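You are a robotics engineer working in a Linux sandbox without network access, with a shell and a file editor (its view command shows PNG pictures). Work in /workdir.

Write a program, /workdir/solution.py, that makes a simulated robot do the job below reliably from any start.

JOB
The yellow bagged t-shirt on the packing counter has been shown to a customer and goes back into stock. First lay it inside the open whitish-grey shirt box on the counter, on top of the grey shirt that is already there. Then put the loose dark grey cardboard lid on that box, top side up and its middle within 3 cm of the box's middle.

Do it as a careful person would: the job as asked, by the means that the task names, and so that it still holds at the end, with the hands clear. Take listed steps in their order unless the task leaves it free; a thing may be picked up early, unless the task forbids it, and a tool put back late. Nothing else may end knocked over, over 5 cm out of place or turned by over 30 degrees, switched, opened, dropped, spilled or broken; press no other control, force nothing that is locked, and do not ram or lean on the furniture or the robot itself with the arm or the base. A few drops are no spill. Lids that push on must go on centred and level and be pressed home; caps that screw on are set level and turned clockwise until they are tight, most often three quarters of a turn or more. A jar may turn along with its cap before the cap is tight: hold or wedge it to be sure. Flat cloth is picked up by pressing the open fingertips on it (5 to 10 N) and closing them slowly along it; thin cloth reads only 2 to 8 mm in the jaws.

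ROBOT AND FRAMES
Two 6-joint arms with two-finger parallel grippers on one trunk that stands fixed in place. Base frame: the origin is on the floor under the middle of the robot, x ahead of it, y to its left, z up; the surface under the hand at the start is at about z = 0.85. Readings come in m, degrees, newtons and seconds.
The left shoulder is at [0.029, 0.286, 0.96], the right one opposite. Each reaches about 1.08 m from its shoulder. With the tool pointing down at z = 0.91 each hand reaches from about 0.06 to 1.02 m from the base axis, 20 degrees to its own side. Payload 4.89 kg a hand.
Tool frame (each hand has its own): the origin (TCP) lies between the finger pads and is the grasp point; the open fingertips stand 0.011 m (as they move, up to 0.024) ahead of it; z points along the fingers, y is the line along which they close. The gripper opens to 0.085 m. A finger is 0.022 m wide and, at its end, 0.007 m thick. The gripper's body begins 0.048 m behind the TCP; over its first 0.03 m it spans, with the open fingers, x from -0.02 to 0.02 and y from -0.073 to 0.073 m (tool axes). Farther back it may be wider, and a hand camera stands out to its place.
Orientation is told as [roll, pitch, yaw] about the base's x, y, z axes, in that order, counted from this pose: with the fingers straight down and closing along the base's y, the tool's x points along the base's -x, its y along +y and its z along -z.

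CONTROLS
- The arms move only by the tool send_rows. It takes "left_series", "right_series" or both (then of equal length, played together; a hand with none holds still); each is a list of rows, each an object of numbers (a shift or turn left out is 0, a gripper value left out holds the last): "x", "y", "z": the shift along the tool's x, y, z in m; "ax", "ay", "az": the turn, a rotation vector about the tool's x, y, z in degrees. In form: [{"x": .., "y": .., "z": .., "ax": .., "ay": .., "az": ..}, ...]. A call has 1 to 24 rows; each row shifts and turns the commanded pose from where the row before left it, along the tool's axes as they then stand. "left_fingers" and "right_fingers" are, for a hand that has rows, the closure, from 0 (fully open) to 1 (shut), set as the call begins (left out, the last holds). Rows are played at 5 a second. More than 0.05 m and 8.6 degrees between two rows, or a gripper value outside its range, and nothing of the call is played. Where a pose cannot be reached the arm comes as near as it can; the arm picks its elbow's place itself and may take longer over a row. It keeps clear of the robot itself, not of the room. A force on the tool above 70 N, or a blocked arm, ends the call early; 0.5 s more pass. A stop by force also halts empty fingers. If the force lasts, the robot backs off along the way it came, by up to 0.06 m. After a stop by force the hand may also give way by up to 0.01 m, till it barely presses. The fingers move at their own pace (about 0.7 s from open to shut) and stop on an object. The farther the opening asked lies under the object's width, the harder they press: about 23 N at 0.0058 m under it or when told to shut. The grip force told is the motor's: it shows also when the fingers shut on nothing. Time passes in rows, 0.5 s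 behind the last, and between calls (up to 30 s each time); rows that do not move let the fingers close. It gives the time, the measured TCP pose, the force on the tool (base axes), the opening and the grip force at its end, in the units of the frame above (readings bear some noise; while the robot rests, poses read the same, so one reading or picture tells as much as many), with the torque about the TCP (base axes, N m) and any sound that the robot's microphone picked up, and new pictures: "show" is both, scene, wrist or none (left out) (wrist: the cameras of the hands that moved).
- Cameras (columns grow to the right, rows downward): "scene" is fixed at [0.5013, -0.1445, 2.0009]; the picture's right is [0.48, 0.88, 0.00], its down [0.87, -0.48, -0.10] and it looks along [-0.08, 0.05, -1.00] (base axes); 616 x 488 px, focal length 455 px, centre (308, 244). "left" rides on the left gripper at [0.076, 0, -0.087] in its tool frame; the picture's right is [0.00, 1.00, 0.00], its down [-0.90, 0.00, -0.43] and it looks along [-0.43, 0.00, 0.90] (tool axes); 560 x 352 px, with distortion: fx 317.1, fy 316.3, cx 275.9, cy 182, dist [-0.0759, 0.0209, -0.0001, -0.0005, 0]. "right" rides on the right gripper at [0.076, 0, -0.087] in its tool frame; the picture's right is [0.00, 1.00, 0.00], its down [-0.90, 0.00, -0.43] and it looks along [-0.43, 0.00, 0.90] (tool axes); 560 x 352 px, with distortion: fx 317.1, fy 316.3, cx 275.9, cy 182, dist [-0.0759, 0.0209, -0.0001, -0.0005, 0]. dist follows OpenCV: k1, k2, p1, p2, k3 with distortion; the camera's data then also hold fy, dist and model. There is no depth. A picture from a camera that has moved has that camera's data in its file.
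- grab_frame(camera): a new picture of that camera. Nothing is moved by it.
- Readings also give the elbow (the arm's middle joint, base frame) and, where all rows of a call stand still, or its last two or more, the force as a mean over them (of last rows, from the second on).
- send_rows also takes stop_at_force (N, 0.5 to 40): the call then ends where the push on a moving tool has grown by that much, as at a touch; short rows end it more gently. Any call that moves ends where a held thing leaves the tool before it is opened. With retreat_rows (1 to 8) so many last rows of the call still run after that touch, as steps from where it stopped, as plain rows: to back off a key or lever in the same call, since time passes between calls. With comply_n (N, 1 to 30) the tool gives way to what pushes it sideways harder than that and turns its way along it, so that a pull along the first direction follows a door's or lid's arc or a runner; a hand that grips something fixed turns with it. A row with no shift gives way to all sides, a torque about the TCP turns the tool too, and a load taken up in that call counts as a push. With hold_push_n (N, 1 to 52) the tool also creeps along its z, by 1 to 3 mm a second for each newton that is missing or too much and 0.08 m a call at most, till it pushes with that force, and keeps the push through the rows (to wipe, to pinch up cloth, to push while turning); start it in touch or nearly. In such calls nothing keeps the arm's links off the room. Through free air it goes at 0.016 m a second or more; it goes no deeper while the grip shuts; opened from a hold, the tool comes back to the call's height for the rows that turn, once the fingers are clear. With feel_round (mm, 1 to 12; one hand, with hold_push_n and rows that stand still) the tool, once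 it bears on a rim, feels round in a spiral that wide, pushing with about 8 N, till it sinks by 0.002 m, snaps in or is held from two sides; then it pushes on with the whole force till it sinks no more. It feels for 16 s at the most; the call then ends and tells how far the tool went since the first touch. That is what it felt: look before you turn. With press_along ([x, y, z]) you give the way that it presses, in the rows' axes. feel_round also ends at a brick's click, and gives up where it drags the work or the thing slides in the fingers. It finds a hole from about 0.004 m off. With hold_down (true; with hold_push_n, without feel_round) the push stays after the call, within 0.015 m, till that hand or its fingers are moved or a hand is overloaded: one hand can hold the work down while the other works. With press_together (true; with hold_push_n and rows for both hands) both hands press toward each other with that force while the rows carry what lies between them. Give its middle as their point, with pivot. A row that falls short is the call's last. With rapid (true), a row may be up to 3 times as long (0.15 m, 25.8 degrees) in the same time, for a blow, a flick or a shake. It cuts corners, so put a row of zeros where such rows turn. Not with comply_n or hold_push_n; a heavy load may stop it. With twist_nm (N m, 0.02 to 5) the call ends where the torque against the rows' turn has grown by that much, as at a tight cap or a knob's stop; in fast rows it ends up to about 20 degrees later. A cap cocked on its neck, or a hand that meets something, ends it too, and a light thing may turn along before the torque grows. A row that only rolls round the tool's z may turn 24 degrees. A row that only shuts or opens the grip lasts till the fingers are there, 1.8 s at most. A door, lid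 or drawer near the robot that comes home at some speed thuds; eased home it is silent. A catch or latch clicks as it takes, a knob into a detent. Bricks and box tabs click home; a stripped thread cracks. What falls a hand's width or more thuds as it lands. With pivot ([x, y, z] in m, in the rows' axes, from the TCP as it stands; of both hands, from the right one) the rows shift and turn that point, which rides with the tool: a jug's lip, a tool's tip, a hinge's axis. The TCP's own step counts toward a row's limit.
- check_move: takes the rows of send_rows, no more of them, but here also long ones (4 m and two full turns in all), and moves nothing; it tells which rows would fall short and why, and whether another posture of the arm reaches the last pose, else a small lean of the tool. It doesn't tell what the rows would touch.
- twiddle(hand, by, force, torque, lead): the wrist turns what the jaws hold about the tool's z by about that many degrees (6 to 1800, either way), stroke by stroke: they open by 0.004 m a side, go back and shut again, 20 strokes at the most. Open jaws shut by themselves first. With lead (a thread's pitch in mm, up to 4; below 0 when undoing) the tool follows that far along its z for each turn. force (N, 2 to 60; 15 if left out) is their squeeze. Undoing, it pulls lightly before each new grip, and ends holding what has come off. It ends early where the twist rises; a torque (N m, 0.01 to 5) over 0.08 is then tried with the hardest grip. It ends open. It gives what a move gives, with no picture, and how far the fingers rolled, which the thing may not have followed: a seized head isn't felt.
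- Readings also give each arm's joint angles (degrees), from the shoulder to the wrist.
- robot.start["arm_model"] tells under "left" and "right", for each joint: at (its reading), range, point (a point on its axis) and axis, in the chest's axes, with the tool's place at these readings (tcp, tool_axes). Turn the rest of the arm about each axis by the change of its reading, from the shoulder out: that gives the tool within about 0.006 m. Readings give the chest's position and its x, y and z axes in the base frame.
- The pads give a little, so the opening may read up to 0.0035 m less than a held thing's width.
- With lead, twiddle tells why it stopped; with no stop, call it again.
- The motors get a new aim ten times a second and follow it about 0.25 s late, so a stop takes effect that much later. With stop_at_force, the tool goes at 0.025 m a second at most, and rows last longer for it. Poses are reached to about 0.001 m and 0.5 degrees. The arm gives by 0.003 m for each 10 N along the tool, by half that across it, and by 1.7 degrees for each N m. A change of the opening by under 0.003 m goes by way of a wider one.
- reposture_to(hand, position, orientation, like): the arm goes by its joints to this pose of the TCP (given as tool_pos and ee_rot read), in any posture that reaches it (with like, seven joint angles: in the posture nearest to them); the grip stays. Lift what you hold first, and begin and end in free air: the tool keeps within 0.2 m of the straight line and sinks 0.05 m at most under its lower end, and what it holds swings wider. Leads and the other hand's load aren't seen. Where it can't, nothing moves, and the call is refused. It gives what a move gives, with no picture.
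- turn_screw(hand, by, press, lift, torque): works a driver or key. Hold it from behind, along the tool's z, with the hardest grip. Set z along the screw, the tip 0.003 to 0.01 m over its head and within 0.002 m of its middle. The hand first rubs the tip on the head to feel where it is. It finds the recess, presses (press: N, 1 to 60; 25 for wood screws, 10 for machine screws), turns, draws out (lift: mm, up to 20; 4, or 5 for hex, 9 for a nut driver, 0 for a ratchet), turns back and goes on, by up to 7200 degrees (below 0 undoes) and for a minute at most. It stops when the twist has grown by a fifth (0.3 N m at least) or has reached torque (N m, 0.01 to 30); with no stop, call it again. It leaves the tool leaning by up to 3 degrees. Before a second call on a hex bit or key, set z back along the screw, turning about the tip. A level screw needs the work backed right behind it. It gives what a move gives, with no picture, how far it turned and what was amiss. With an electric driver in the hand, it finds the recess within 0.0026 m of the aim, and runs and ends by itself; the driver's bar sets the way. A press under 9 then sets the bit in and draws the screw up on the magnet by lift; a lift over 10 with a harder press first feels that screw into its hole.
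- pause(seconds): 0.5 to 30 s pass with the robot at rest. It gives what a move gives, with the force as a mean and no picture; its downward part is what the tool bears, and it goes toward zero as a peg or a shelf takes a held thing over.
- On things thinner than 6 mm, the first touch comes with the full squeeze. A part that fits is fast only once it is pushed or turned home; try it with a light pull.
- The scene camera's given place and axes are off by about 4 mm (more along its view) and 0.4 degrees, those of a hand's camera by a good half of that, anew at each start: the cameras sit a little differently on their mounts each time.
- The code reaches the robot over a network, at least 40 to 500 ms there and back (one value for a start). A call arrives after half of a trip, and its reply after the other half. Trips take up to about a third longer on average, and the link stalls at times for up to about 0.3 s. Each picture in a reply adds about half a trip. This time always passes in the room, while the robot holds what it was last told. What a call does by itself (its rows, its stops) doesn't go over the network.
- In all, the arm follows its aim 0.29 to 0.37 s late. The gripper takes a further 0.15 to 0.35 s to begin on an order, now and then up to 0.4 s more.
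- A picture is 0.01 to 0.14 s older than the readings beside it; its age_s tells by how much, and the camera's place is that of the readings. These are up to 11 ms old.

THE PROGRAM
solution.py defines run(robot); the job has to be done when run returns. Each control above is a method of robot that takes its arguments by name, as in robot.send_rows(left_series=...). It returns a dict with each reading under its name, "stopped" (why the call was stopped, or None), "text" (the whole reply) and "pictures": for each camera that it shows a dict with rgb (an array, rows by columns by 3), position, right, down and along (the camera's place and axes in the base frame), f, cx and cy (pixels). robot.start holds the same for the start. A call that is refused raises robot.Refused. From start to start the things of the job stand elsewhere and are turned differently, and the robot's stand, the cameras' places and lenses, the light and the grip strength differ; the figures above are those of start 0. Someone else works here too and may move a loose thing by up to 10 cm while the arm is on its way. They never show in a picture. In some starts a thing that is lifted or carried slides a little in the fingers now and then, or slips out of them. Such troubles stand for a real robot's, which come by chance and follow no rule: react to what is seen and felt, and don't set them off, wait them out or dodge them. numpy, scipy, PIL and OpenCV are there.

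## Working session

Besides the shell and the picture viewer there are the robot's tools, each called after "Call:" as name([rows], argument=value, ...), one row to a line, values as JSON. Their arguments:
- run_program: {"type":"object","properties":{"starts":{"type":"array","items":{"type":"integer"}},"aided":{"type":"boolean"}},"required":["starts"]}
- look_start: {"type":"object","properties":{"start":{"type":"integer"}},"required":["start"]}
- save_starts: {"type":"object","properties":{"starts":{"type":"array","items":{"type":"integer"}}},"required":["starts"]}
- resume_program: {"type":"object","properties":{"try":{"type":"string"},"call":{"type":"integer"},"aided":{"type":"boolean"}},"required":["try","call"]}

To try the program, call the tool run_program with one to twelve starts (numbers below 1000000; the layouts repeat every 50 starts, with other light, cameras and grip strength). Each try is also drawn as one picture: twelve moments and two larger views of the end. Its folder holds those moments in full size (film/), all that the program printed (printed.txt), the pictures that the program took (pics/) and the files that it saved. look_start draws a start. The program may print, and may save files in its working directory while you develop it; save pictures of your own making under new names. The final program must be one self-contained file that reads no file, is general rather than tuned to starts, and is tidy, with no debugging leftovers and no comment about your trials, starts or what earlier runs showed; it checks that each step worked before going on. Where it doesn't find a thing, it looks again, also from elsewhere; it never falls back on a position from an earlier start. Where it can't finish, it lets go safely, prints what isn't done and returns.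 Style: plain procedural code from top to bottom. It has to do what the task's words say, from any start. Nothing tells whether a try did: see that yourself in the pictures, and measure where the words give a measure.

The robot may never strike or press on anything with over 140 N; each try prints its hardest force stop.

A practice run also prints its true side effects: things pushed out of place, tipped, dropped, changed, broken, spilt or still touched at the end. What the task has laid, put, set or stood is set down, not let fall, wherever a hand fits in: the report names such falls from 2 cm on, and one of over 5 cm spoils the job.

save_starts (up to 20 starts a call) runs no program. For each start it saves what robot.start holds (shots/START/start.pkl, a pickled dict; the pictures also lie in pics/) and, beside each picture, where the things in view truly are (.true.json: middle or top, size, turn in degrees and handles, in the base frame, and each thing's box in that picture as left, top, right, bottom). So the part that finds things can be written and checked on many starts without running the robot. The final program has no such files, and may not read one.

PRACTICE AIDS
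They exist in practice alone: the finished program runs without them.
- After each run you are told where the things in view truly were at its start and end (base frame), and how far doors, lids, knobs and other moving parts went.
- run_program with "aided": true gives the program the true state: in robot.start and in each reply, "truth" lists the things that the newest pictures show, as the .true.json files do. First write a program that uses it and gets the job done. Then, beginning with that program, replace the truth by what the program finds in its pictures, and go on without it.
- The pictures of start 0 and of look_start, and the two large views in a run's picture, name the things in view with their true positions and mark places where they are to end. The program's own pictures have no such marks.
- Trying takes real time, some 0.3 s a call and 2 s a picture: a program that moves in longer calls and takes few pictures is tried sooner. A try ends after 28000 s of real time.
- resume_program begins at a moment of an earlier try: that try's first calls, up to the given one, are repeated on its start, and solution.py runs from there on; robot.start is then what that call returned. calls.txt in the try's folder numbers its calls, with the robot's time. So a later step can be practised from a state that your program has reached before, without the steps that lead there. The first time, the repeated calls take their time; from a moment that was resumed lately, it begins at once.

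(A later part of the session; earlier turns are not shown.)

```bash
cd /workdir; cat > truth.py <<'E'
import json,pickle,glob,os,numpy as np
def things(s):
    T={}
    for c in ['scene','left','right']:
        for t in json.load(open(f'shots/{s}/pics/000_{c}.true.json'))['things']:
            if 'centre' in t: T[(t['name'],tuple(t['centre']))]=t
    return list(T.values())
def main3(T):
    o={}
    for t in T:
        n=t['name']
        if 'centre' not in t: continue
        if n=='bagged t-shirt' and t['size'][0]<0.19: o['shirt']=t
        elif n=='bagged t-shirt': o['grey']=t
        elif n.endswith('box lid') and 'shirt' in n: o['lid']=t
        elif n.endswith('shirt box'): o['box']=t
    return o
def corners(t):
    a=np.radians(t['yaw']);u=np.array([np.cos(a),np.sin(a)]);v=np.array([-u[1],u[0]])
    c=np.array(t['centre'][:2]);w,l=t['size'][:2]
    return np.array([c+i*w/2*u+j*l/2*v for i,j in[(1,1),(1,-1),(-1,-1),(-1,1)]])
E
python3 - <<'E'
from truth import *
import cv2
S=sorted(int(os.path.basename(p)) for p in glob.glob('shots/*'))
W,H=300,190
im=np.full((H*8,W*5,3),255,np.uint8)
for k,s in enumerate(S):
    T=things(s);o=main3(T)
    print(s,*[f"{n}:{o[n]['centre'][:2]} {o[n]['yaw']} {o[n]['size']} t{o[n]['tilt']}|" if s>=20 else '' for n in('shirt','box','lid')]) if s>=20 else None
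    ox,oy=(k%5)*W,(k//5)*H
    P=lambda p:(int(ox+W/2-p[1]*230),int(oy+H-(p[0]-0.2)*230))
    cv2.rectangle(im,(ox,oy),(ox+W,oy+H),(200,200,200))
    cv2.putText(im,str(s),(ox+3,oy+14),0,0.5,(0,0,0))
    e=o['lid']['centre'][0]-0.18
    cv2.line(im,P((e,-.6)),P((e,.6)),(150,150,150))
    for t in T:
        if 'size' not in t: continue
        col=(0,180,230) if t is o['shirt'] else (0,0,0) if t is o['box'] else (200,0,0) if t is o['lid'] else (130,200,130)
        cv2.polylines(im,[np.array([P(c) for c in corners(t)])],True,col)
cv2.imwrite('pics/layouts.png',im)
E
```

```text
20 shirt:[0.57, 0.309] -125.0 [0.177, 0.288, 0.026] t0| box:[0.52, 0.0] 90.0 [0.225, 0.339, 0.085] t0| lid:[0.53, -0.32] 90.0 [0.236, 0.35, 0.034] t0|
21 shirt:[0.733, 0.275] 105.0 [0.177, 0.288, 0.026] t0| box:[0.607, -0.051] -83.0 [0.225, 0.339, 0.085] t0| lid:[0.63, -0.32] 90.0 [0.236, 0.35, 0.034] t0|
22 shirt:[0.579, 0.406] -87.0 [0.177, 0.288, 0.026] t0| box:[0.62, 0.075] 92.0 [0.225, 0.339, 0.085] t0| lid:[0.58, -0.27] 90.0 [0.236, 0.35, 0.034] t0|
23 shirt:[0.562, 0.28] 90.0 [0.177, 0.288, 0.026] t0| box:[0.648, 0.016] -77.0 [0.225, 0.339, 0.085] t0| lid:[0.63, -0.37] 90.0 [0.236, 0.35, 0.034] t0|
24 shirt:[0.562, 0.341] -89.0 [0.177, 0.288, 0.026] t0| box:[0.582, 0.017] 82.0 [0.225, 0.339, 0.085] t0| lid:[0.58, -0.32] 90.0 [0.236, 0.35, 0.034] t0|
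25 shirt:[0.601, 0.224] 81.0 [0.177, 0.288, 0.026] t0| box:[0.667, -0.018] -91.0 [0.225, 0.339, 0.085] t0| lid:[0.63, -0.37] 90.0 [0.236, 0.35, 0.034] t0|
26 shirt:[0.643, 0.273] 152.0 [0.177, 0.288, 0.026] t0| box:[0.58, -0.039] 90.0 [0.225, 0.339, 0.085] t0| lid:[0.53, -0.32] 90.0 [0.236, 0.35, 0.034] t0|
27 shirt:[0.52, 0.423] 90.0 [0.177, 0.288, 0.026] t0| box:[0.505, 0.117] 106.0 [0.225, 0.339, 0.085] t0| lid:[0.53, -0.27] 90.0 [0.236, 0.35, 0.034] t0|
28 shirt:[0.674, 0.366] -91.0 [0.177, 0.288, 0.026] t0| box:[0.568, -0.051] 89.0 [0.225, 0.339, 0.085] t0| lid:[0.63, -0.32] 90.0 [0.236, 0.35, 0.034] t0|
29 shirt:[0.585, 0.319] -92.0 [0.177, 0.288, 0.026] t0| box:[0.512, -0.048] -92.0 [0.225, 0.339, 0.085] t0| lid:[0.53, -0.37] 90.0 [0.236, 0.35, 0.034] t0|
30 shirt:[0.636, 0.346] -100.0 [0.177, 0.288, 0.026] t0| box:[0.641, 0.045] -96.0 [0.225, 0.339, 0.085] t0| lid:[0.58, -0.27] 90.0 [0.236, 0.35, 0.034] t0|
31 shirt:[0.545, 0.237] 111.0 [0.177, 0.288, 0.026] t0| box:[0.652, -0.04] -86.0 [0.225, 0.339, 0.085] t0| lid:[0.58, -0.37] 90.0 [0.236, 0.35, 0.034] t0|
32 shirt:[0.647, 0.19] 91.0 [0.177, 0.288, 0.026] t0| box:[0.618, -0.119] 90.0 [0.225, 0.339, 0.085] t0| lid:[0.58, -0.37] 90.0 [0.236, 0.35, 0.034] t0|
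33 shirt:[0.663, 0.326] 80.0 [0.177, 0.288, 0.026] t0| box:[0.685, 0.006] -89.0 [0.225, 0.339, 0.085] t0| lid:[0.58, -0.32] 90.0 [0.236, 0.35, 0.034] t0|
34 shirt:[0.563, 0.241] 76.0 [0.177, 0.288, 0.026] t0| box:[0.591, -0.056] 97.0 [0.225, 0.339, 0.085] t0| lid:[0.63, -0.37] 90.0 [0.236, 0.35, 0.034] t0|
35 shirt:[0.683, 0.276] 59.0 [0.177, 0.288, 0.026] t0| box:[0.724, 0.0] 90.0 [0.225, 0.339, 0.085] t0| lid:[0.63, -0.32] 90.0 [0.236, 0.35, 0.034] t0|
36 shirt:[0.423, 0.333] -176.0 [0.177, 0.288, 0.026] t0| box:[0.617, 0.014] -96.0 [0.225, 0.339, 0.085] t0| lid:[0.53, -0.32] 90.0 [0.236, 0.35, 0.034] t0|
37 shirt:[0.672, 0.244] 97.0 [0.177, 0.288, 0.026] t0| box:[0.671, -0.061] 80.0 [0.225, 0.339, 0.085] t0| lid:[0.63, -0.37] 90.0 [0.236, 0.35, 0.034] t0|
38 shirt:[0.564, 0.373] 94.0 [0.177, 0.288, 0.026] t0| box:[0.558, 0.057] 69.0 [0.225, 0.339, 0.085] t0| lid:[0.53, -0.32] 90.0 [0.236, 0.35, 0.034] t0|
39 shirt:[0.674, 0.363] 92.0 [0.177, 0.288, 0.026] t0| box:[0.53, 0.012] 23.0 [0.225, 0.339, 0.085] t0| lid:[0.58, -0.32] 90.0 [0.236, 0.35, 0.034] t0|
```

View /workdir/pics/layouts.png

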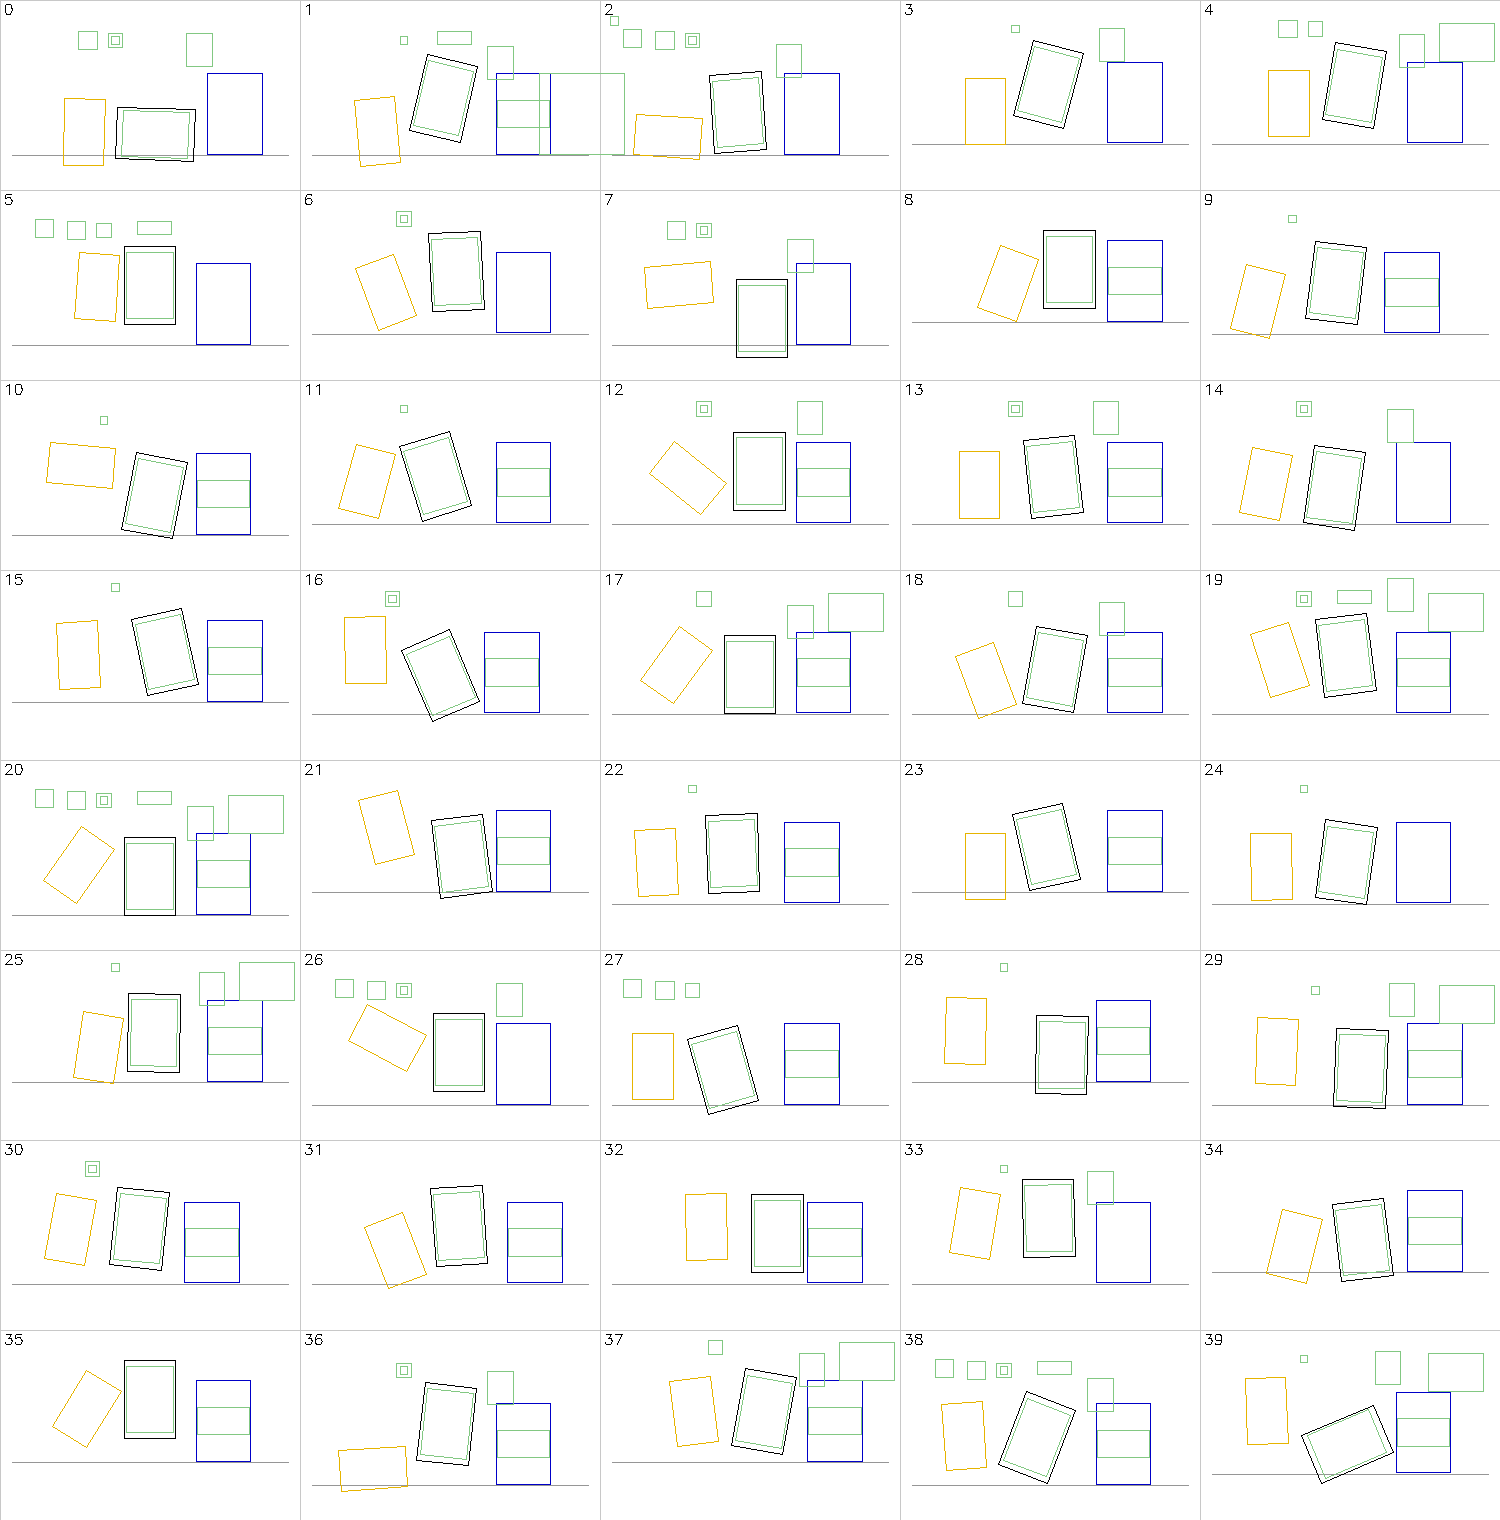

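```bash
cd /workdir; cat > lib0.py <<'E'
import numpy as np, cv2, pickle
from scipy.spatial.transform import Rotation as Rot, Slerp
R0=np.diag([-1.,1,-1])
ST={}
def pose(h,r=None):
    r=r or ST['r']
    return np.array(r[h+'_tool_pos']),Rot.from_euler('xyz',r[h+'_ee_rot'],degrees=True).as_matrix()@R0
def down(yaw): return Rot.from_euler('z',yaw,degrees=True).as_matrix()@R0
def rows(p,R,path):
    out=[]
    for q,Q in path:
        d=R.T@(np.array(q)-p);a=Rot.from_matrix(R.T@Q).as_rotvec(degrees=True)
        out.append(dict(x=d[0],y=d[1],z=d[2],ax=a[0],ay=a[1],az=a[2]));p,R=np.array(q),Q
    return [{k:float(v) for k,v in o.items()} for o in out]
def show(tag,r):
    print(tag,'t',r['time_s'],'stop',r['stopped'])
    for h in('left','right'):
        if h+'_tool_pos' in r: print('   ',h,r[h+'_tool_pos'],r[h+'_ee_rot'],'F',r[h+'_ft_force'],'T',r[h+'_ft_torque'],'w',r[h+'_gripper_width'],r[h+'_finger_force'])
def move(robot,tag,step=0.04,ang=8,n=None,**kw):
    tg={h:kw.pop(h) for h in('left','right') if h in kw}
    N=n or 1
    for h,(q,Q) in tg.items():
        p,R=pose(h)
        N=max(N,int(np.ceil(np.linalg.norm(np.array(q)-p)/step)),int(np.ceil(Rot.from_matrix(R.T@Q).magnitude()*57.3/ang)))
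    ser={}
    for h,(q,Q) in tg.items():
        p,R=pose(h);s=Slerp([0,1],Rot.from_matrix([R,Q]))
        ser[h]=rows(p,R,[(p+(np.array(q)-p)*t,s(t).as_matrix()) for t in np.arange(1,N+1)/N])
    for i in range(0,N,24):
        r=robot.send_rows(**{h+'_series':ser[h][i:i+24] for h in ser},**kw)
        ST['r']={**ST['r'],**r}
        if r['stopped']: break
    show(tag,r);return r
def call(robot,tag,**kw):
    r=robot.send_rows(**kw);ST['r']={**ST['r'],**r};show(tag,r);return r
def main3(T):
    o={}
    for t in T:
        n=t['name']
        if 'centre' not in t: continue
        if n=='bagged t-shirt' and t['size'][0]<0.19: o['shirt']=t
        elif n=='bagged t-shirt': o['grey']=t
        elif n.endswith('box lid') and 'shirt' in n: o['lid']=t
        elif n.endswith('shirt box'): o['box']=t
    return o
def truth(robot):
    r=robot.grab_frame(camera='scene');o=main3(r['truth'])
    for k,t in o.items(): print('      ',k,t['centre'],t['yaw'],t['tilt'],t['size'])
    return o
E
cat lib0.py > solution.py; cat >> solution.py <<'E'
def run(robot):
    ST['r']=robot.start
    o=main3(robot.start['truth']);print(o)
    c=np.array(o['shirt']['centre'])
    r=move(robot,'above',left=([c[0],c[1],0.905],down(0)),show='wrist')
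    print(r['text'],list(r.keys()))
    r=move(robot,'touch',left=([c[0],c[1],0.87],down(0)),step=0.004,stop_at_force=4)
    print(r['text'])
    r=call(robot,'press',left_series=[{}]*5,hold_push_n=8)
    print(r['text'])
    for f in (0.25,0.5,0.75,1.0):
        r=call(robot,'close',left_series=[{}]*4,hold_push_n=8,left_fingers=f)
    print(r['text'])
    p,R=pose('left')
    r=move(robot,'lift',left=(p+[0,0,0.06],R),step=0.01,show='both')
    truth(robot)
    # side look with right hand at the left gripper
    r=move(robot,'left',left=([0.55,0.15,1.15],down(90)),left_fingers=1.0)
    Q=Rot.from_euler('x',80,degrees=True).as_matrix()@down(90)
    r=move(robot,'right',right=([0.55,-0.03,1.15],Q),show='wrist')
    r=move(robot,'left',left=([0.55,0.15,1.15],down(90)),left_fingers=0.0,n=5)
    robot.grab_frame(camera='right')
    r=move(robot,'left',left=([0.55,0.15,1.15],down(0)),left_fingers=1.0,n=5)
    robot.grab_frame(camera='right')
E
```

```text
(no output)
```

Call:
run_program(starts=[13], aided=true)

```text
start 13: the program ran to its end; ended at 42 s after 15 calls; force stops 0; side effects: none; picture: runs/003_start13/film.png
truly, at the start (base frame, m): bagged t-shirt middle [0.57, 0.306, 0.863], turned 90.0 degrees; dark-lidded Brindleshaw shirt box top [0.605, -0.014, 0.853], turned -84.0 degrees; dark-lidded Brindleshaw shirt box lid middle [0.58, -0.37, 0.908], turned 90.0 degrees; dark-lidded Brindleshaw shirt box middle [0.605, -0.014, 0.892], turned -84.0 degrees; black-marked Brivenn t-shirt carton middle [0.58, -0.37, 0.886], turned 90.0 degrees; bagged t-shirt middle [0.605, -0.014, 0.867], turned -84.0 degrees; lid middle [0.9, 0.15, 1.06], turned -90.0 degrees; ink pad middle [0.86, -0.244, 0.858], turned -90.0 degrees; cash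 box key middle [0.756, -0.509, 0.886], turned to 0.0 degrees (shut 0.0, open 90.0); water bottle middle [0.9, 0.15, 0.956], turned -90.0 degrees; cash box lid middle [0.841, -0.51, 0.913], turned to -0.0 degrees (shut 0.0, open 105.0)
truly, at the end (base frame, m): bagged t-shirt middle [0.58, 0.226, 0.863], turned 90.0 degrees; dark-lidded Brindleshaw shirt box top [0.605, -0.014, 0.853], turned -84.0 degrees; dark-lidded Brindleshaw shirt box lid middle [0.58, -0.37, 0.908], turned 90.0 degrees; dark-lidded Brindleshaw shirt box middle [0.605, -0.014, 0.892], turned -84.0 degrees; bagged t-shirt middle [0.605, -0.014, 0.867], turned -84.0 degrees; lid middle [0.9, 0.15, 1.06], turned -90.0 degrees; water bottle middle [0.9, 0.15, 0.956], turned -90.0 degrees; black-marked Brivenn t-shirt carton middle [0.58, -0.37, 0.886], turned 90.0 degrees
truly, parts that move: cash box key turns from 0 (shut) to 90 (open) degrees: 0 at the start, 0 to 0 on the way, 0 at the end; cash box lid turns from 0 (shut) to 105 (open) degrees: -0 at the start, -0 to -0 on the way, -0 at the end; top packing counter drawer slides from 0 (shut) to 488 (open) mm: 0 at the start, 0 to 0 on the way, 0 at the end
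top None
    left [0.5704, 0.306, 0.8812] [0.2, -0.2, -0.1] F [-0.1, -0.7, -0.3] T [-0.03, 0.02, 0.03] w 0.0291 28.5
    right [0.5731, -0.2623, 1.1567] [0.0, 0.0, 0.0] F [0.6, 0.6, -0.7] T [-0.04, -0.01, -0.01] w 0.0853 0.1
time_s: 23.3
left_tool_pos: [0.5704, 0.306, 0.8812]
left_ee_rot: [0.2, -0.2, -0.1]
left_ft_force: [-0.1, -0.7, -0.3]
left_mean force: [0.2, 0.38, -0.01]
left_ft_torque: [-0.03, 0.02, 0.03]
left_gripper_width: 0.0291
left_finger_force: 28.5
left_joint angles: [-2.1, 14.0, 0.0, 115.5, 129.7, 90.2, -2.2]
left_elbow: [0.1608, 0.4164, 1.3727]
right_tool_pos: [0.5731, -0.2623, 1.1567]
right_ee_rot: [0.0, 0.0, 0.0]
right_ft_force: [0.6, 0.6, -0.7]
right_mean force: [0.01, 0.19, -0.05]
right_ft_torque: [-0.04, -0.01, -0.01]
right_gripper_width: 0.0853
right_finger_force: 0.1
right_joint angles: [2.6, 3.8, 0.0, 84.1, 87.8, 90.0, 2.6]
right_elbow: [0.0877, -0.4139, 1.3833]
left joints allow a turn about the tool's z of: [170.0, -170.0]
chest position: [0.0, -0.0001, 0.9598]
chest axes: [[1.0, 0.0, 0.0], [0.0, 1.0, 0.0], [0.0, 0.0, 1.0]]
lift t 25.8 stop None
    left [0.5711, 0.3057, 0.9409] [0.2, -0.2, -0.1] F [0.3, -0.7, 0.4] T [0.01, -0.04, 0.02] w 0.0291 29.1
    right [0.5732, -0.2623, 1.1566] [0.0, 0.0, 0.0] F [-0.2, 0.3, -0.7] T [-0.01, -0.02, -0.01] w 0.0853 0.0
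       shirt [0.58, 0.226, 0.863] 90.0 0 [0.177, 0.288, 0.026]
       lid [0.58, -0.37, 0.908] 90.0 0 [0.236, 0.35, 0.034]
       box [0.605, -0.014, 0.892] -84.0 0 [0.225, 0.339, 0.085]
       grey [0.605, -0.014, 0.867] -84.0 0 [0.201, 0.288, 0.026]
left t 30.4 stop None
    left [0.5488, 0.1506, 1.1494] [-0.1, -0.3, 89.9] F [0.5, 0.2, 0.7] T [0.01, -0.01, -0.01] w 0.0291 28.6
    right [0.5731, -0.2623, 1.1566] [0.0, 0.0, 0.0] F [0.3, 0.3, -0.4] T [0.02, -0.01, -0.01] w 0.0853 0.1
right t 34.4 stop None
    left [0.5489, 0.1508, 1.1494] [-0.1, -0.3, 89.9] F [0.5, 0.0, 0.3] T [-0.02, 0.02, 0.01] w 0.0291 28.5
    right [0.5503, -0.0301, 1.1496] [0.1, -80.1, 90.0] F [0.1, 0.6, -0.2] T [0.0, 0.0, 0.04] w 0.0853 0.1
left t 36.7 stop None
    left [0.5506, 0.1481, 1.1505] [0.0, 0.1, 89.9] F [-0.2, -0.6, 0.1] T [-0.01, -0.02, 0.03] w 0.0848 0.0
    right [0.5504, -0.0305, 1.1497] [0.2, -80.1, 89.9] F [-0.1, -0.2, -0.4] T [0.0, 0.01, 0.01] w 0.0853 0.1
left t 40.9 stop None
    left [0.5493, 0.151, 1.1508] [-0.2, 0.1, 0.3] F [-0.5, -1.0, 0.0] T [0.01, 0.01, -0.03] w 0.0 34.7
    right [0.5504, -0.0304, 1.1497] [0.2, -80.1, 89.9] F [-0.5, -0.7, -0.8] T [-0.04, 0.0, 0.01] w 0.0853 0.0
```

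```bash
cd /workdir; ls -R runs/003_start13; cat runs/003_start13/calls.txt; grep -v -e '^left_' -e '^right_' -e '^chest' runs/003_start13/printed.txt | cut -c1-700 | head -70
```

```text
runs/003_start13:
calls.txt
film
film.png
pics
printed.txt
solution.py

runs/003_start13/film:
00_0s.png
01_7s.png
02_7s.png
03_15s.png
04_24s.png
05_26s.png
06_26s.png
07_27s.png
08_35s.png
09_41s.png
10_41s.png
11_42s.png

runs/003_start13/pics:
000_left.json
000_left.png
000_right.json
000_right.png
000_scene.json
000_scene.png
001_left.json
001_left.png
011_left.json
011_left.png
011_scene.json
011_scene.png
012_scene.json
012_scene.png
014_right.json
014_right.png
017_right.json
017_right.png
020_right.json
020_right.png
1 2.1 s send_rows
2 4.8 s send_rows
3 6.8 s send_rows
4 9.3 s send_rows
5 14.4 s send_rows
6 16.6 s send_rows
7 23.3 s send_rows
8 25.8 s send_rows
9 26.6 s grab_frame
10 30.4 s send_rows
11 34.4 s send_rows
12 36.7 s send_rows
13 37.1 s grab_frame
14 40.9 s send_rows
15 41.3 s grab_frame
{'shirt': {'name': 'bagged t-shirt', 'centre': [0.57, 0.306, 0.863], 'size': [0.177, 0.288, 0.026], 'yaw': 90.0, 'tilt': 0, 'foot_top_z': [0.85, 0.876]}, 'lid': {'name': 'dark-lidded Brindleshaw shirt box lid', 'centre': [0.58, -0.37, 0.908], 'size': [0.236, 0.35, 0.034], 'yaw': 90.0, 'tilt': 0, 'foot_top_z': [0.891, 0.925]}, 'box': {'name': 'dark-lidded Brindleshaw shirt box', 'centre': [0.605, -0.014, 0.892], 'size': [0.225, 0.339, 0.085], 'yaw': -84.0, 'tilt': 0, 'foot_top_z': [0.85, 0.935]}, 'grey': {'name': 'bagged t-shirt', 'centre': [0.605, -0.014, 0.867], 'size': [0.201, 0.288, 0.026], 'yaw': -84.0, 'tilt': 0, 'foot_top_z': [0.854, 0.88]}}
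above t 2.1 stop None
    left [0.5702, 0.3063, 0.906] [-0.1, 0.1, 0.0] F [0.2, 0.7, -0.7] T [-0.02, 0.0, 0.03] w 0.0853 0.2
    right [0.5732, -0.2623, 1.1566] [0.0, 0.0, 0.0] F [0.0, 1.1, -0.4] T [-0.01, -0.04, 0.03] w 0.0853 0.0
time_s: 2.1
left joints allow a turn about the tool's z of: [170.0, -170.0]
touch t 4.8 stop stopped in row 7 (left hand): the force on the tool changed by as much as was asked; the commanded pose now lies on the row's line, as far along as the tool got
    left [0.5703, 0.3058, 0.8867] [-0.1, 0.0, 0.0] F [0.8, -0.1, 0.1] T [-0.03, 0.0, 0.0] w 0.0853 0.4
    right [0.5732, -0.2623, 1.1566] [0.0, 0.0, 0.0] F [0.4, -0.6, 0.3] T [0.0, -0.02, 0.0] w 0.0853 0.1
time_s: 4.8
left joints allow a turn about the tool's z of: [170.0, -170.0]
stopped in row 7 (left hand): the force on the tool changed by as much as was asked; the commanded pose now lies on the row's line, as far along as the tool got
press t 6.8 stop None
    left [0.5704, 0.305, 0.8857] [-0.7, -0.1, -0.1] F [-1.5, -0.6, 7.9] T [-0.35, 0.05, -0.03] w 0.0855 0.9
    right [0.5729, -0.2624, 1.1567] [0.0, 0.0, 0.0] F [-0.2, 0.1, 0.2] T [-0.01, 0.0, 0.02] w 0.0853 0.1
time_s: 6.8
left joints allow a turn about the tool's z of: [170.0, -170.0]
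close t 9.3 stop None
    left [0.5708, 0.3049, 0.8839] [-0.1, -0.2, -0.1] F [0.4, -1.7, 3.9] T [-0.11, 0.04, -0.03] w 0.0664 1.6
    right [0.573, -0.2624, 1.1567] [0.0, 0.0, 0.0] F [0.4, 0.3, 0.6] T [0.0, -0.01, -0.01] w 0.0853 0.1
close t 14.4 stop None
    left [0.5708, 0.306, 0.8818] [0.2, -0.2, -0.1] F [-1.1, -0.5, 6.5] T [0.07, 0.07, -0.01] w 0.0452 4.0
    right [0.573, -0.2623, 1.1567] [0.0, 0.0, 0.0] F [-0.1, 0.9, 0.5] T [0.02, -0.01, 0.04] w 0.0853 0.0
close t 16.6 stop stopped in row 1 (left hand): the held thing left the tool; the commanded pose is now the measured one
    left [0.5704, 0.306, 0.8812] [0.2, -0.1, -0.1] F [0.0, 0.2, 0.8] T [0.0, 0.01, 0.03] w 0.0291 17.2
    right [0.5731, -0.2623, 1.1567] [0.0, 0.0, 0.0] F [0.0, 0.6, 0.1] T [0.02, 0.0, -0.04] w 0.0853 0.1
close t 23.3 stop None
    left [0.5704, 0.306, 0.8812] [0.2, -0.2, -0.1] F [-0.1, -0.7, -0.3] T [-0.03, 0.02, 0.03] w 0.0291 28.5
    right [0.5731, -0.2623, 1.1567] [0.0, 0.0, 0.0] F [0.6, 0.6, -0.7] T [-0.04, -0.01, -0.01] w 0.0853 0.1
time_s: 23.3
left joints allow a turn about the tool's z of: [170.0, -170.0]
lift t 25.8 stop None
    left [0.5711, 0.3057, 0.9409] [0.2, -0.2, -0.1] F [0.3, -0.7, 0.4] T [0.01, -0.04, 0.02] w 0.0291 29.1
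    right [0.5732, -0.2623, 1.1566] [0.0, 0.0, 0.0] F [-0.2, 0.3, -0.7] T [-0.01, -0.02, -0.01] w 0.0853 0.0
       shirt [0.58, 0.226, 0.863] 90.0 0 [0.177, 0.288, 0.026]
       lid [0.58, -0.37, 0.908] 90.0 0 [0.236, 0.35, 0.034]
       box [0.605, -0.014, 0.892] -84.0 0 [0.225, 0.339, 0.085]
       grey [0.605, -0.014, 0.867] -84.0 0 [0.201, 0.288, 0.026]
left t 30.4 stop None
    left [0.5488, 0.1506, 1.1494] [-0.1, -0.3, 89.9] F [0.5, 0.2, 0.7] T [0.01, -0.01, -0.01] w 0.0291 28.6
    right [0.5731, -0.2623, 1.1566] [0.0, 0.0, 0.0] F [0.3, 0.3, -0.4] T [0.02, -0.01, -0.01] w 0.0853 0.1
right t 34.4 stop None
    left [0.5489, 0.1508, 1.1494] [-0.1, -0.3, 89.9] F [0.5, 0.0, 0.3] T [-0.02, 0.02, 0.01] w 0.0291 28.5
    right [0.5503, -0.0301, 1.1496] [0.1, -80.1, 90.0] F [0.1, 0.6, -0.2] T [0.0, 0.0, 0.04] w 0.0853 0.1
left t 36.7 stop None
    left [0.5506, 0.1481, 1.1505] [0.0, 0.1, 89.9] F [-0.2, -0.6, 0.1] T [-0.01, -0.02, 0.03] w 0.0848 0.0
    right [0.5504, -0.0305, 1.1497] [0.2, -80.1, 89.9] F [-0.1, -0.2, -0.4] T [0.0, 0.01, 0.01] w 0.0853 0.1
left t 40.9 stop None
    left [0.5493, 0.151, 1.1508] [-0.2, 0.1, 0.3] F [-0.5, -1.0, 0.0] T [0.01, 0.01, -0.03] w 0.0 34.7
    right [0.5504, -0.0304, 1.1497] [0.2, -80.1, 89.9] F [-0.5, -0.7, -0.8] T [-0.04, 0.0, 0.01] w 0.0853 0.0
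```

View /workdir/runs/003_start13/film.png

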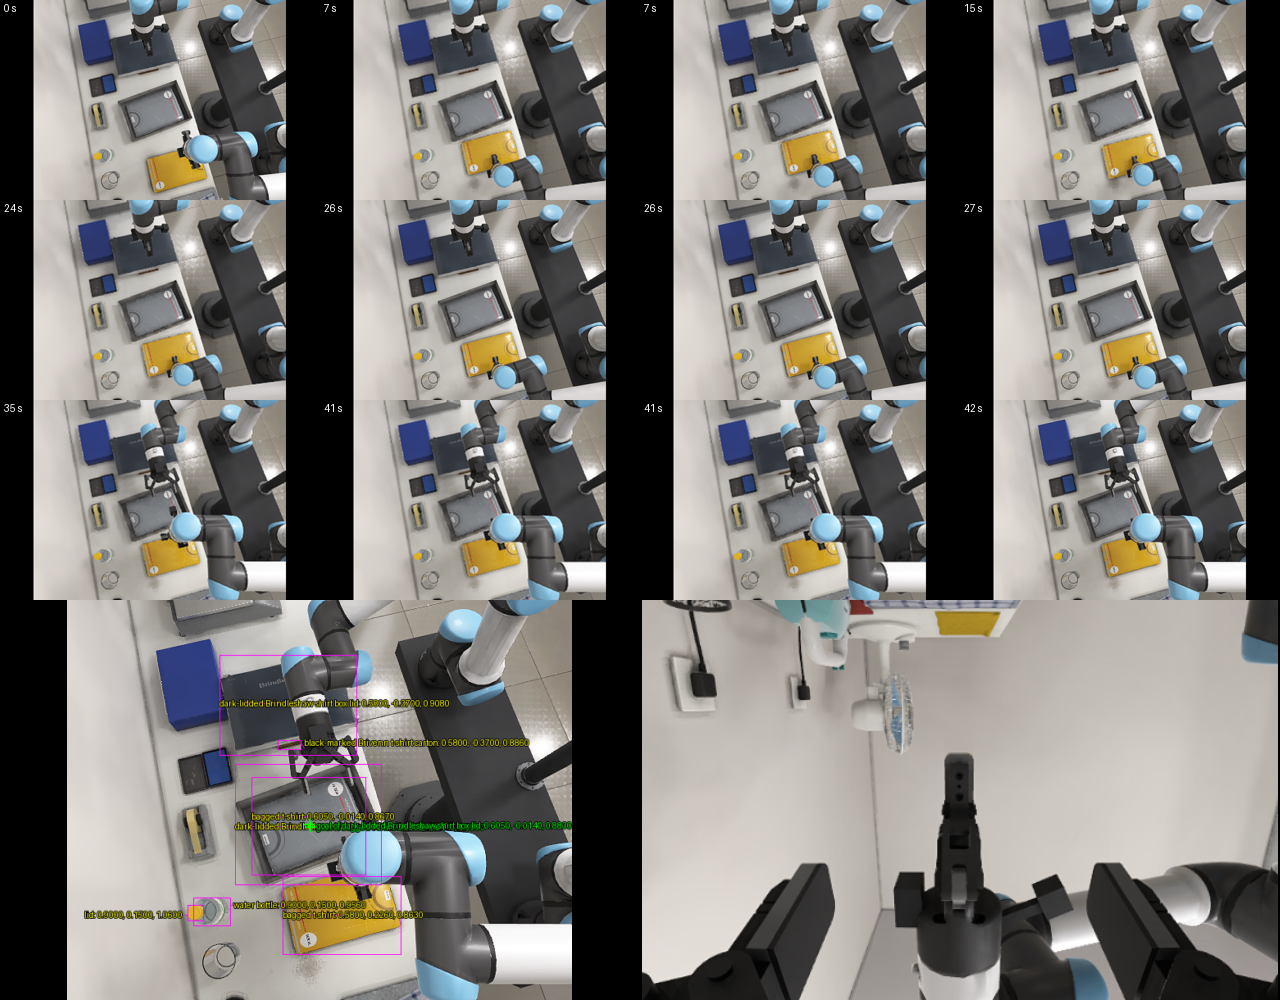

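```bash
cd /workdir; cat > mont.py <<'E'
import sys
from PIL import Image, ImageDraw
out=sys.argv[1];n=int(sys.argv[2]);sc=float(sys.argv[3]);fs=sys.argv[4:]
ims=[Image.open(f).convert('RGB') for f in fs]
ims=[i.resize((int(i.width*sc),int(i.height*sc)),Image.LANCZOS) for i in ims]
W=max(i.width for i in ims);H=max(i.height for i in ims)
im=Image.new('RGB',(W*n,H*((len(ims)+n-1)//n)))
for k,i in enumerate(ims):
    ImageDraw.Draw(i).text((2,2),'/'.join(fs[k].split('/')[-3:]).replace('pics/',''),fill=(255,0,255))
    im.paste(i,((k%n)*W,(k//n)*H))
im.save(out)
E
cd runs/003_start13/pics; python3 /workdir/mont.py /workdir/pics/a.png 2 1.2 011_left.png 014_right.png 017_right.png 020_right.png
```

```text
(no output)
```

View /workdir/pics/a.png

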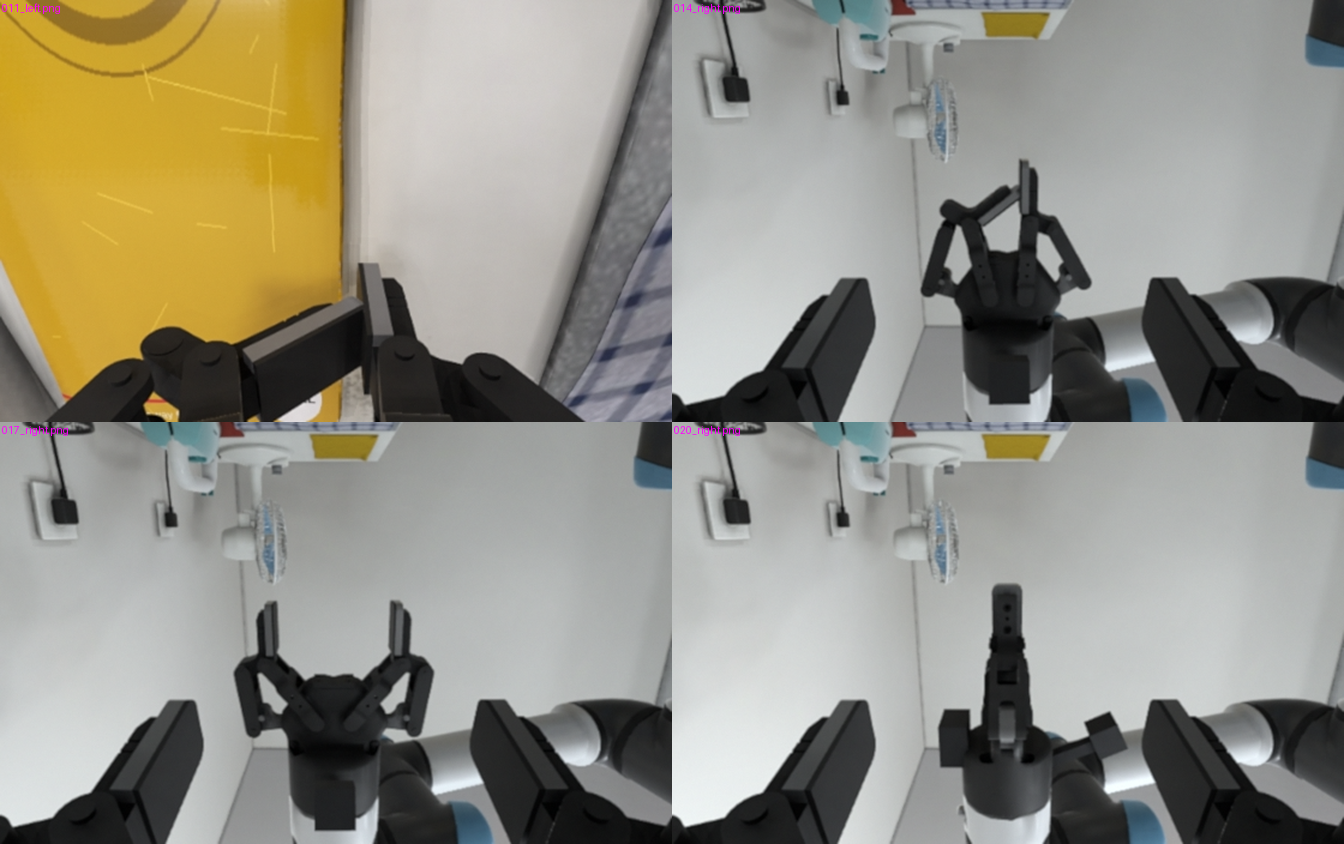

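```bash
cd /workdir; cat lib0.py > solution.py; cat >> solution.py <<'E'
def run(robot):
    ST['r']=robot.start
    o=main3(robot.start['truth'])
    c=np.array(o['shirt']['centre'])
    r=move(robot,'above',left=([c[0],c[1],0.93],down(0)))
    c=np.array(truth(robot)['shirt']['centre'])
    r=move(robot,'above',left=([c[0],c[1],0.895],down(0)))
    r=move(robot,'touch',left=([c[0],c[1],0.87],down(0)),step=0.004,stop_at_force=4)
    r=call(robot,'press',left_series=[{}]*5,hold_push_n=7)
    for f in (0.2,0.4,0.6,0.8,1.0):
        r=call(robot,'close',left_series=[{}]*3,hold_push_n=7,left_fingers=f)
    p,R=pose('left')
    r=move(robot,'lift',left=(p+[0,0,0.06],R),step=0.01,show='wrist')
    truth(robot)
    r=call(robot,'open',left_series=[{}]*3,left_fingers=0)
    r=call(robot,'shut',left_series=[{}]*3,left_fingers=1)
    # drag test with closed fingers
    r=move(robot,'above',left=([c[0],c[1],0.905],down(0)))
    r=move(robot,'touch',left=([c[0],c[1],0.87],down(0)),step=0.004,stop_at_force=4)
    r=call(robot,'press',left_series=[{}]*5,hold_push_n=7)
    r=call(robot,'drag',left_series=[{'y':0.01}]*5,hold_push_n=7)
    truth(robot)
    r=call(robot,'turn',left_series=[{'az':4}]*5,hold_push_n=7)
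    truth(robot)
    p,R=pose('left')
    r=move(robot,'lift',left=(p+[0,0,0.06],R))
    # outline
    y=0.2
    r=move(robot,'tbl',left=([0.44,y,0.90],down(0)))
    r=move(robot,'tbl touch',left=([0.44,y,0.86],down(0)),step=0.004,stop_at_force=3)
    zt=pose('left')[0][2]
    r=move(robot,'up',left=([0.44,y,0.90],down(0)))
    for yaw in (90,0):
        r=move(robot,'out',left=([0.33,y,0.90],down(yaw)))
        for d in ((4,12,20,28,36,42,48,54,60) if yaw else (4,20,36,48,60)):
            x0=0.40-0.025-(0.02 if d>38 else 0)
            p,R=pose('left')
            move(robot,'.',left=([x0,y,p[2]],down(yaw)))
            move(robot,'.',left=([x0,y,zt-d/1000],down(yaw)),stop_at_force=8)
            r=move(robot,f'PROBE {yaw} {d}',left=([0.405,y,zt-d/1000],down(yaw)),step=0.002,stop_at_force=3)
        p,R=pose('left')
        move(robot,'.',left=([0.33,y,p[2]],R))
        move(robot,'.',left=([0.33,y,0.95],R))
E
sed -i "s/for h in('left','right'):/for h in ST.get('hands',('left',)):/" solution.py
```

```text
(no output)
```

Call:
run_program(starts=[13], aided=true)

```text
start 13: the program ran to its end; ended at 151 s after 73 calls; force stops 0; side effects: none; picture: runs/004_start13/film.png
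truly, at the start (base frame, m): bagged t-shirt middle [0.57, 0.306, 0.863], turned 90.0 degrees; dark-lidded Brindleshaw shirt box top [0.605, -0.014, 0.853], turned -84.0 degrees; dark-lidded Brindleshaw shirt box lid middle [0.58, -0.37, 0.908], turned 90.0 degrees; dark-lidded Brindleshaw shirt box middle [0.605, -0.014, 0.892], turned -84.0 degrees; black-marked Brivenn t-shirt carton middle [0.58, -0.37, 0.886], turned 90.0 degrees; bagged t-shirt middle [0.605, -0.014, 0.867], turned -84.0 degrees; lid middle [0.9, 0.15, 1.06], turned -90.0 degrees; ink pad middle [0.86, -0.244, 0.858], turned -90.0 degrees; cash box key middle [0.756, -0.509, 0.886], turned to 0.0 degrees (shut 0.0, open 90.0); water bottle middle [0.9, 0.15, 0.956], turned -90.0 degrees; cash box lid middle [0.841, -0.51, 0.913], turned to -0.0 degrees (shut 0.0, open 105.0)
truly, at the end (base frame, m): bagged t-shirt middle [0.587, 0.264, 0.863], turned 90.0 degrees; dark-lidded Brindleshaw shirt box top [0.605, -0.014, 0.853], turned -84.0 degrees; dark-lidded Brindleshaw shirt box lid middle [0.58, -0.37, 0.908], turned 90.0 degrees; dark-lidded Brindleshaw shirt box middle [0.605, -0.014, 0.892], turned -84.0 degrees; black-marked Brivenn t-shirt carton middle [0.58, -0.37, 0.886], turned 90.0 degrees; bagged t-shirt middle [0.605, -0.014, 0.867], turned -84.0 degrees; ink pad middle [0.86, -0.244, 0.858], turned -90.0 degrees; cash box key middle [0.756, -0.509, 0.886], turned to 0.0 degrees (shut 0.0, open 90.0); top packing counter drawer middle [0.613, 0.1, 0.662], slid to 0.0 (shut 0.0, open 0.488); cash box lid middle [0.841, -0.51, 0.913], turned to -0.0 degrees (shut 0.0, open 105.0)
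truly, parts that move: cash box key turns from 0 (shut) to 90 (open) degrees: 0 at the start, 0 to 0 on the way, 0 at the end; cash box lid turns from 0 (shut) to 105 (open) degrees: -0 at the start, -0 to -0 on the way, -0 at the end; top packing counter drawer slides from 0 (shut) to 488 (open) mm: 0 at the start, 0 to 0 on the way, 0 at the end
 stop None
    left [0.3758, 0.2005, 0.8962] [0.0, 0.0, -0.1] F [0.2, -0.3, -0.4] T [0.02, 0.02, 0.02] w 0.0002 31.0
PROBE 0 4 t 119.6 stop None
    left [0.4043, 0.2002, 0.8966] [0.0, 0.0, 0.4] F [-0.5, 1.1, 0.2] T [-0.02, -0.03, 0.01] w 0.0002 30.9
. t 120.9 stop None
    left [0.375, 0.1998, 0.8956] [0.0, -0.1, -0.1] F [-0.5, 0.5, 0.3] T [0.0, -0.02, -0.01] w 0.0002 30.6
. t 122.6 stop None
    left [0.3743, 0.2, 0.8807] [0.0, 0.0, -0.1] F [0.5, 0.8, -0.1] T [0.03, -0.01, 0.02] w 0.0002 31.0
PROBE 0 20 t 126.9 stop None
    left [0.4047, 0.2, 0.8782] [0.0, 0.0, -0.1] F [0.5, 0.5, -0.3] T [-0.05, -0.01, 0.0] w 0.0002 31.0
. t 128.2 stop None
    left [0.3747, 0.1994, 0.879] [0.0, -0.1, 0.5] F [0.0, -0.6, -0.1] T [0.0, -0.04, -0.02] w 0.0002 31.1
. t 129.9 stop None
    left [0.3753, 0.2005, 0.8637] [0.0, 0.1, 0.0] F [0.0, -0.5, 0.9] T [0.01, -0.03, 0.0] w 0.0002 31.2
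PROBE 0 36 t 132.3 stop stopped in row 7 (left hand): the force on the tool changed by as much as was asked; the commanded pose now lies on the row's line, as far along as the tool got
    left [0.385, 0.2002, 0.8635] [0.0, 0.1, 0.0] F [-1.1, -0.4, 1.1] T [0.01, -0.01, 0.02] w 0.0002 30.8
. t 133.6 stop None
    left [0.3551, 0.1985, 0.8635] [0.0, -0.1, 0.0] F [0.2, 0.5, 0.3] T [-0.01, 0.0, 0.02] w 0.0002 30.9
. t 135.1 stop None
    left [0.355, 0.2005, 0.8528] [0.0, 0.0, 0.0] F [0.7, 0.4, 0.2] T [-0.02, 0.01, 0.03] w 0.0002 31.4
PROBE 0 48 t 139.7 stop stopped in row 18 (left hand): the force on the tool changed by as much as was asked; the commanded pose now lies on the row's line, as far along as the tool got
    left [0.3851, 0.2018, 0.8519] [0.0, 0.0, 0.0] F [-1.5, -1.2, 0.0] T [0.02, 0.01, 0.0] w 0.0002 31.3
. t 141.0 stop None
    left [0.3548, 0.1991, 0.8526] [0.0, -0.1, 0.0] F [0.3, 0.0, -0.1] T [0.0, -0.02, 0.01] w 0.0002 31.2
. t 142.6 stop None
    left [0.355, 0.2009, 0.8406] [0.0, 0.1, 0.0] F [0.5, 0.1, -0.5] T [0.03, -0.01, -0.01] w 0.0002 31.2
PROBE 0 60 t 147.2 stop stopped in row 18 (left hand): the force on the tool changed by as much as was asked; the commanded pose now lies on the row's line, as far along as the tool got
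    left [0.3848, 0.2006, 0.8384] [0.0, 0.0, 0.0] F [-0.5, -0.1, -0.9] T [0.02, 0.01, 0.0] w 0.0002 30.6
. t 148.7 stop None
    left [0.3305, 0.2002, 0.8401] [0.0, -0.1, 0.0] F [0.2, 1.2, 0.1] T [0.01, -0.01, 0.01] w 0.0002 31.0
. t 150.4 stop None
    left [0.3288, 0.2006, 0.9491] [-0.1, -0.1, 0.0] F [-0.3, 0.1, 0.1] T [-0.02, 0.0, 0.0] w 0.0002 30.8
```

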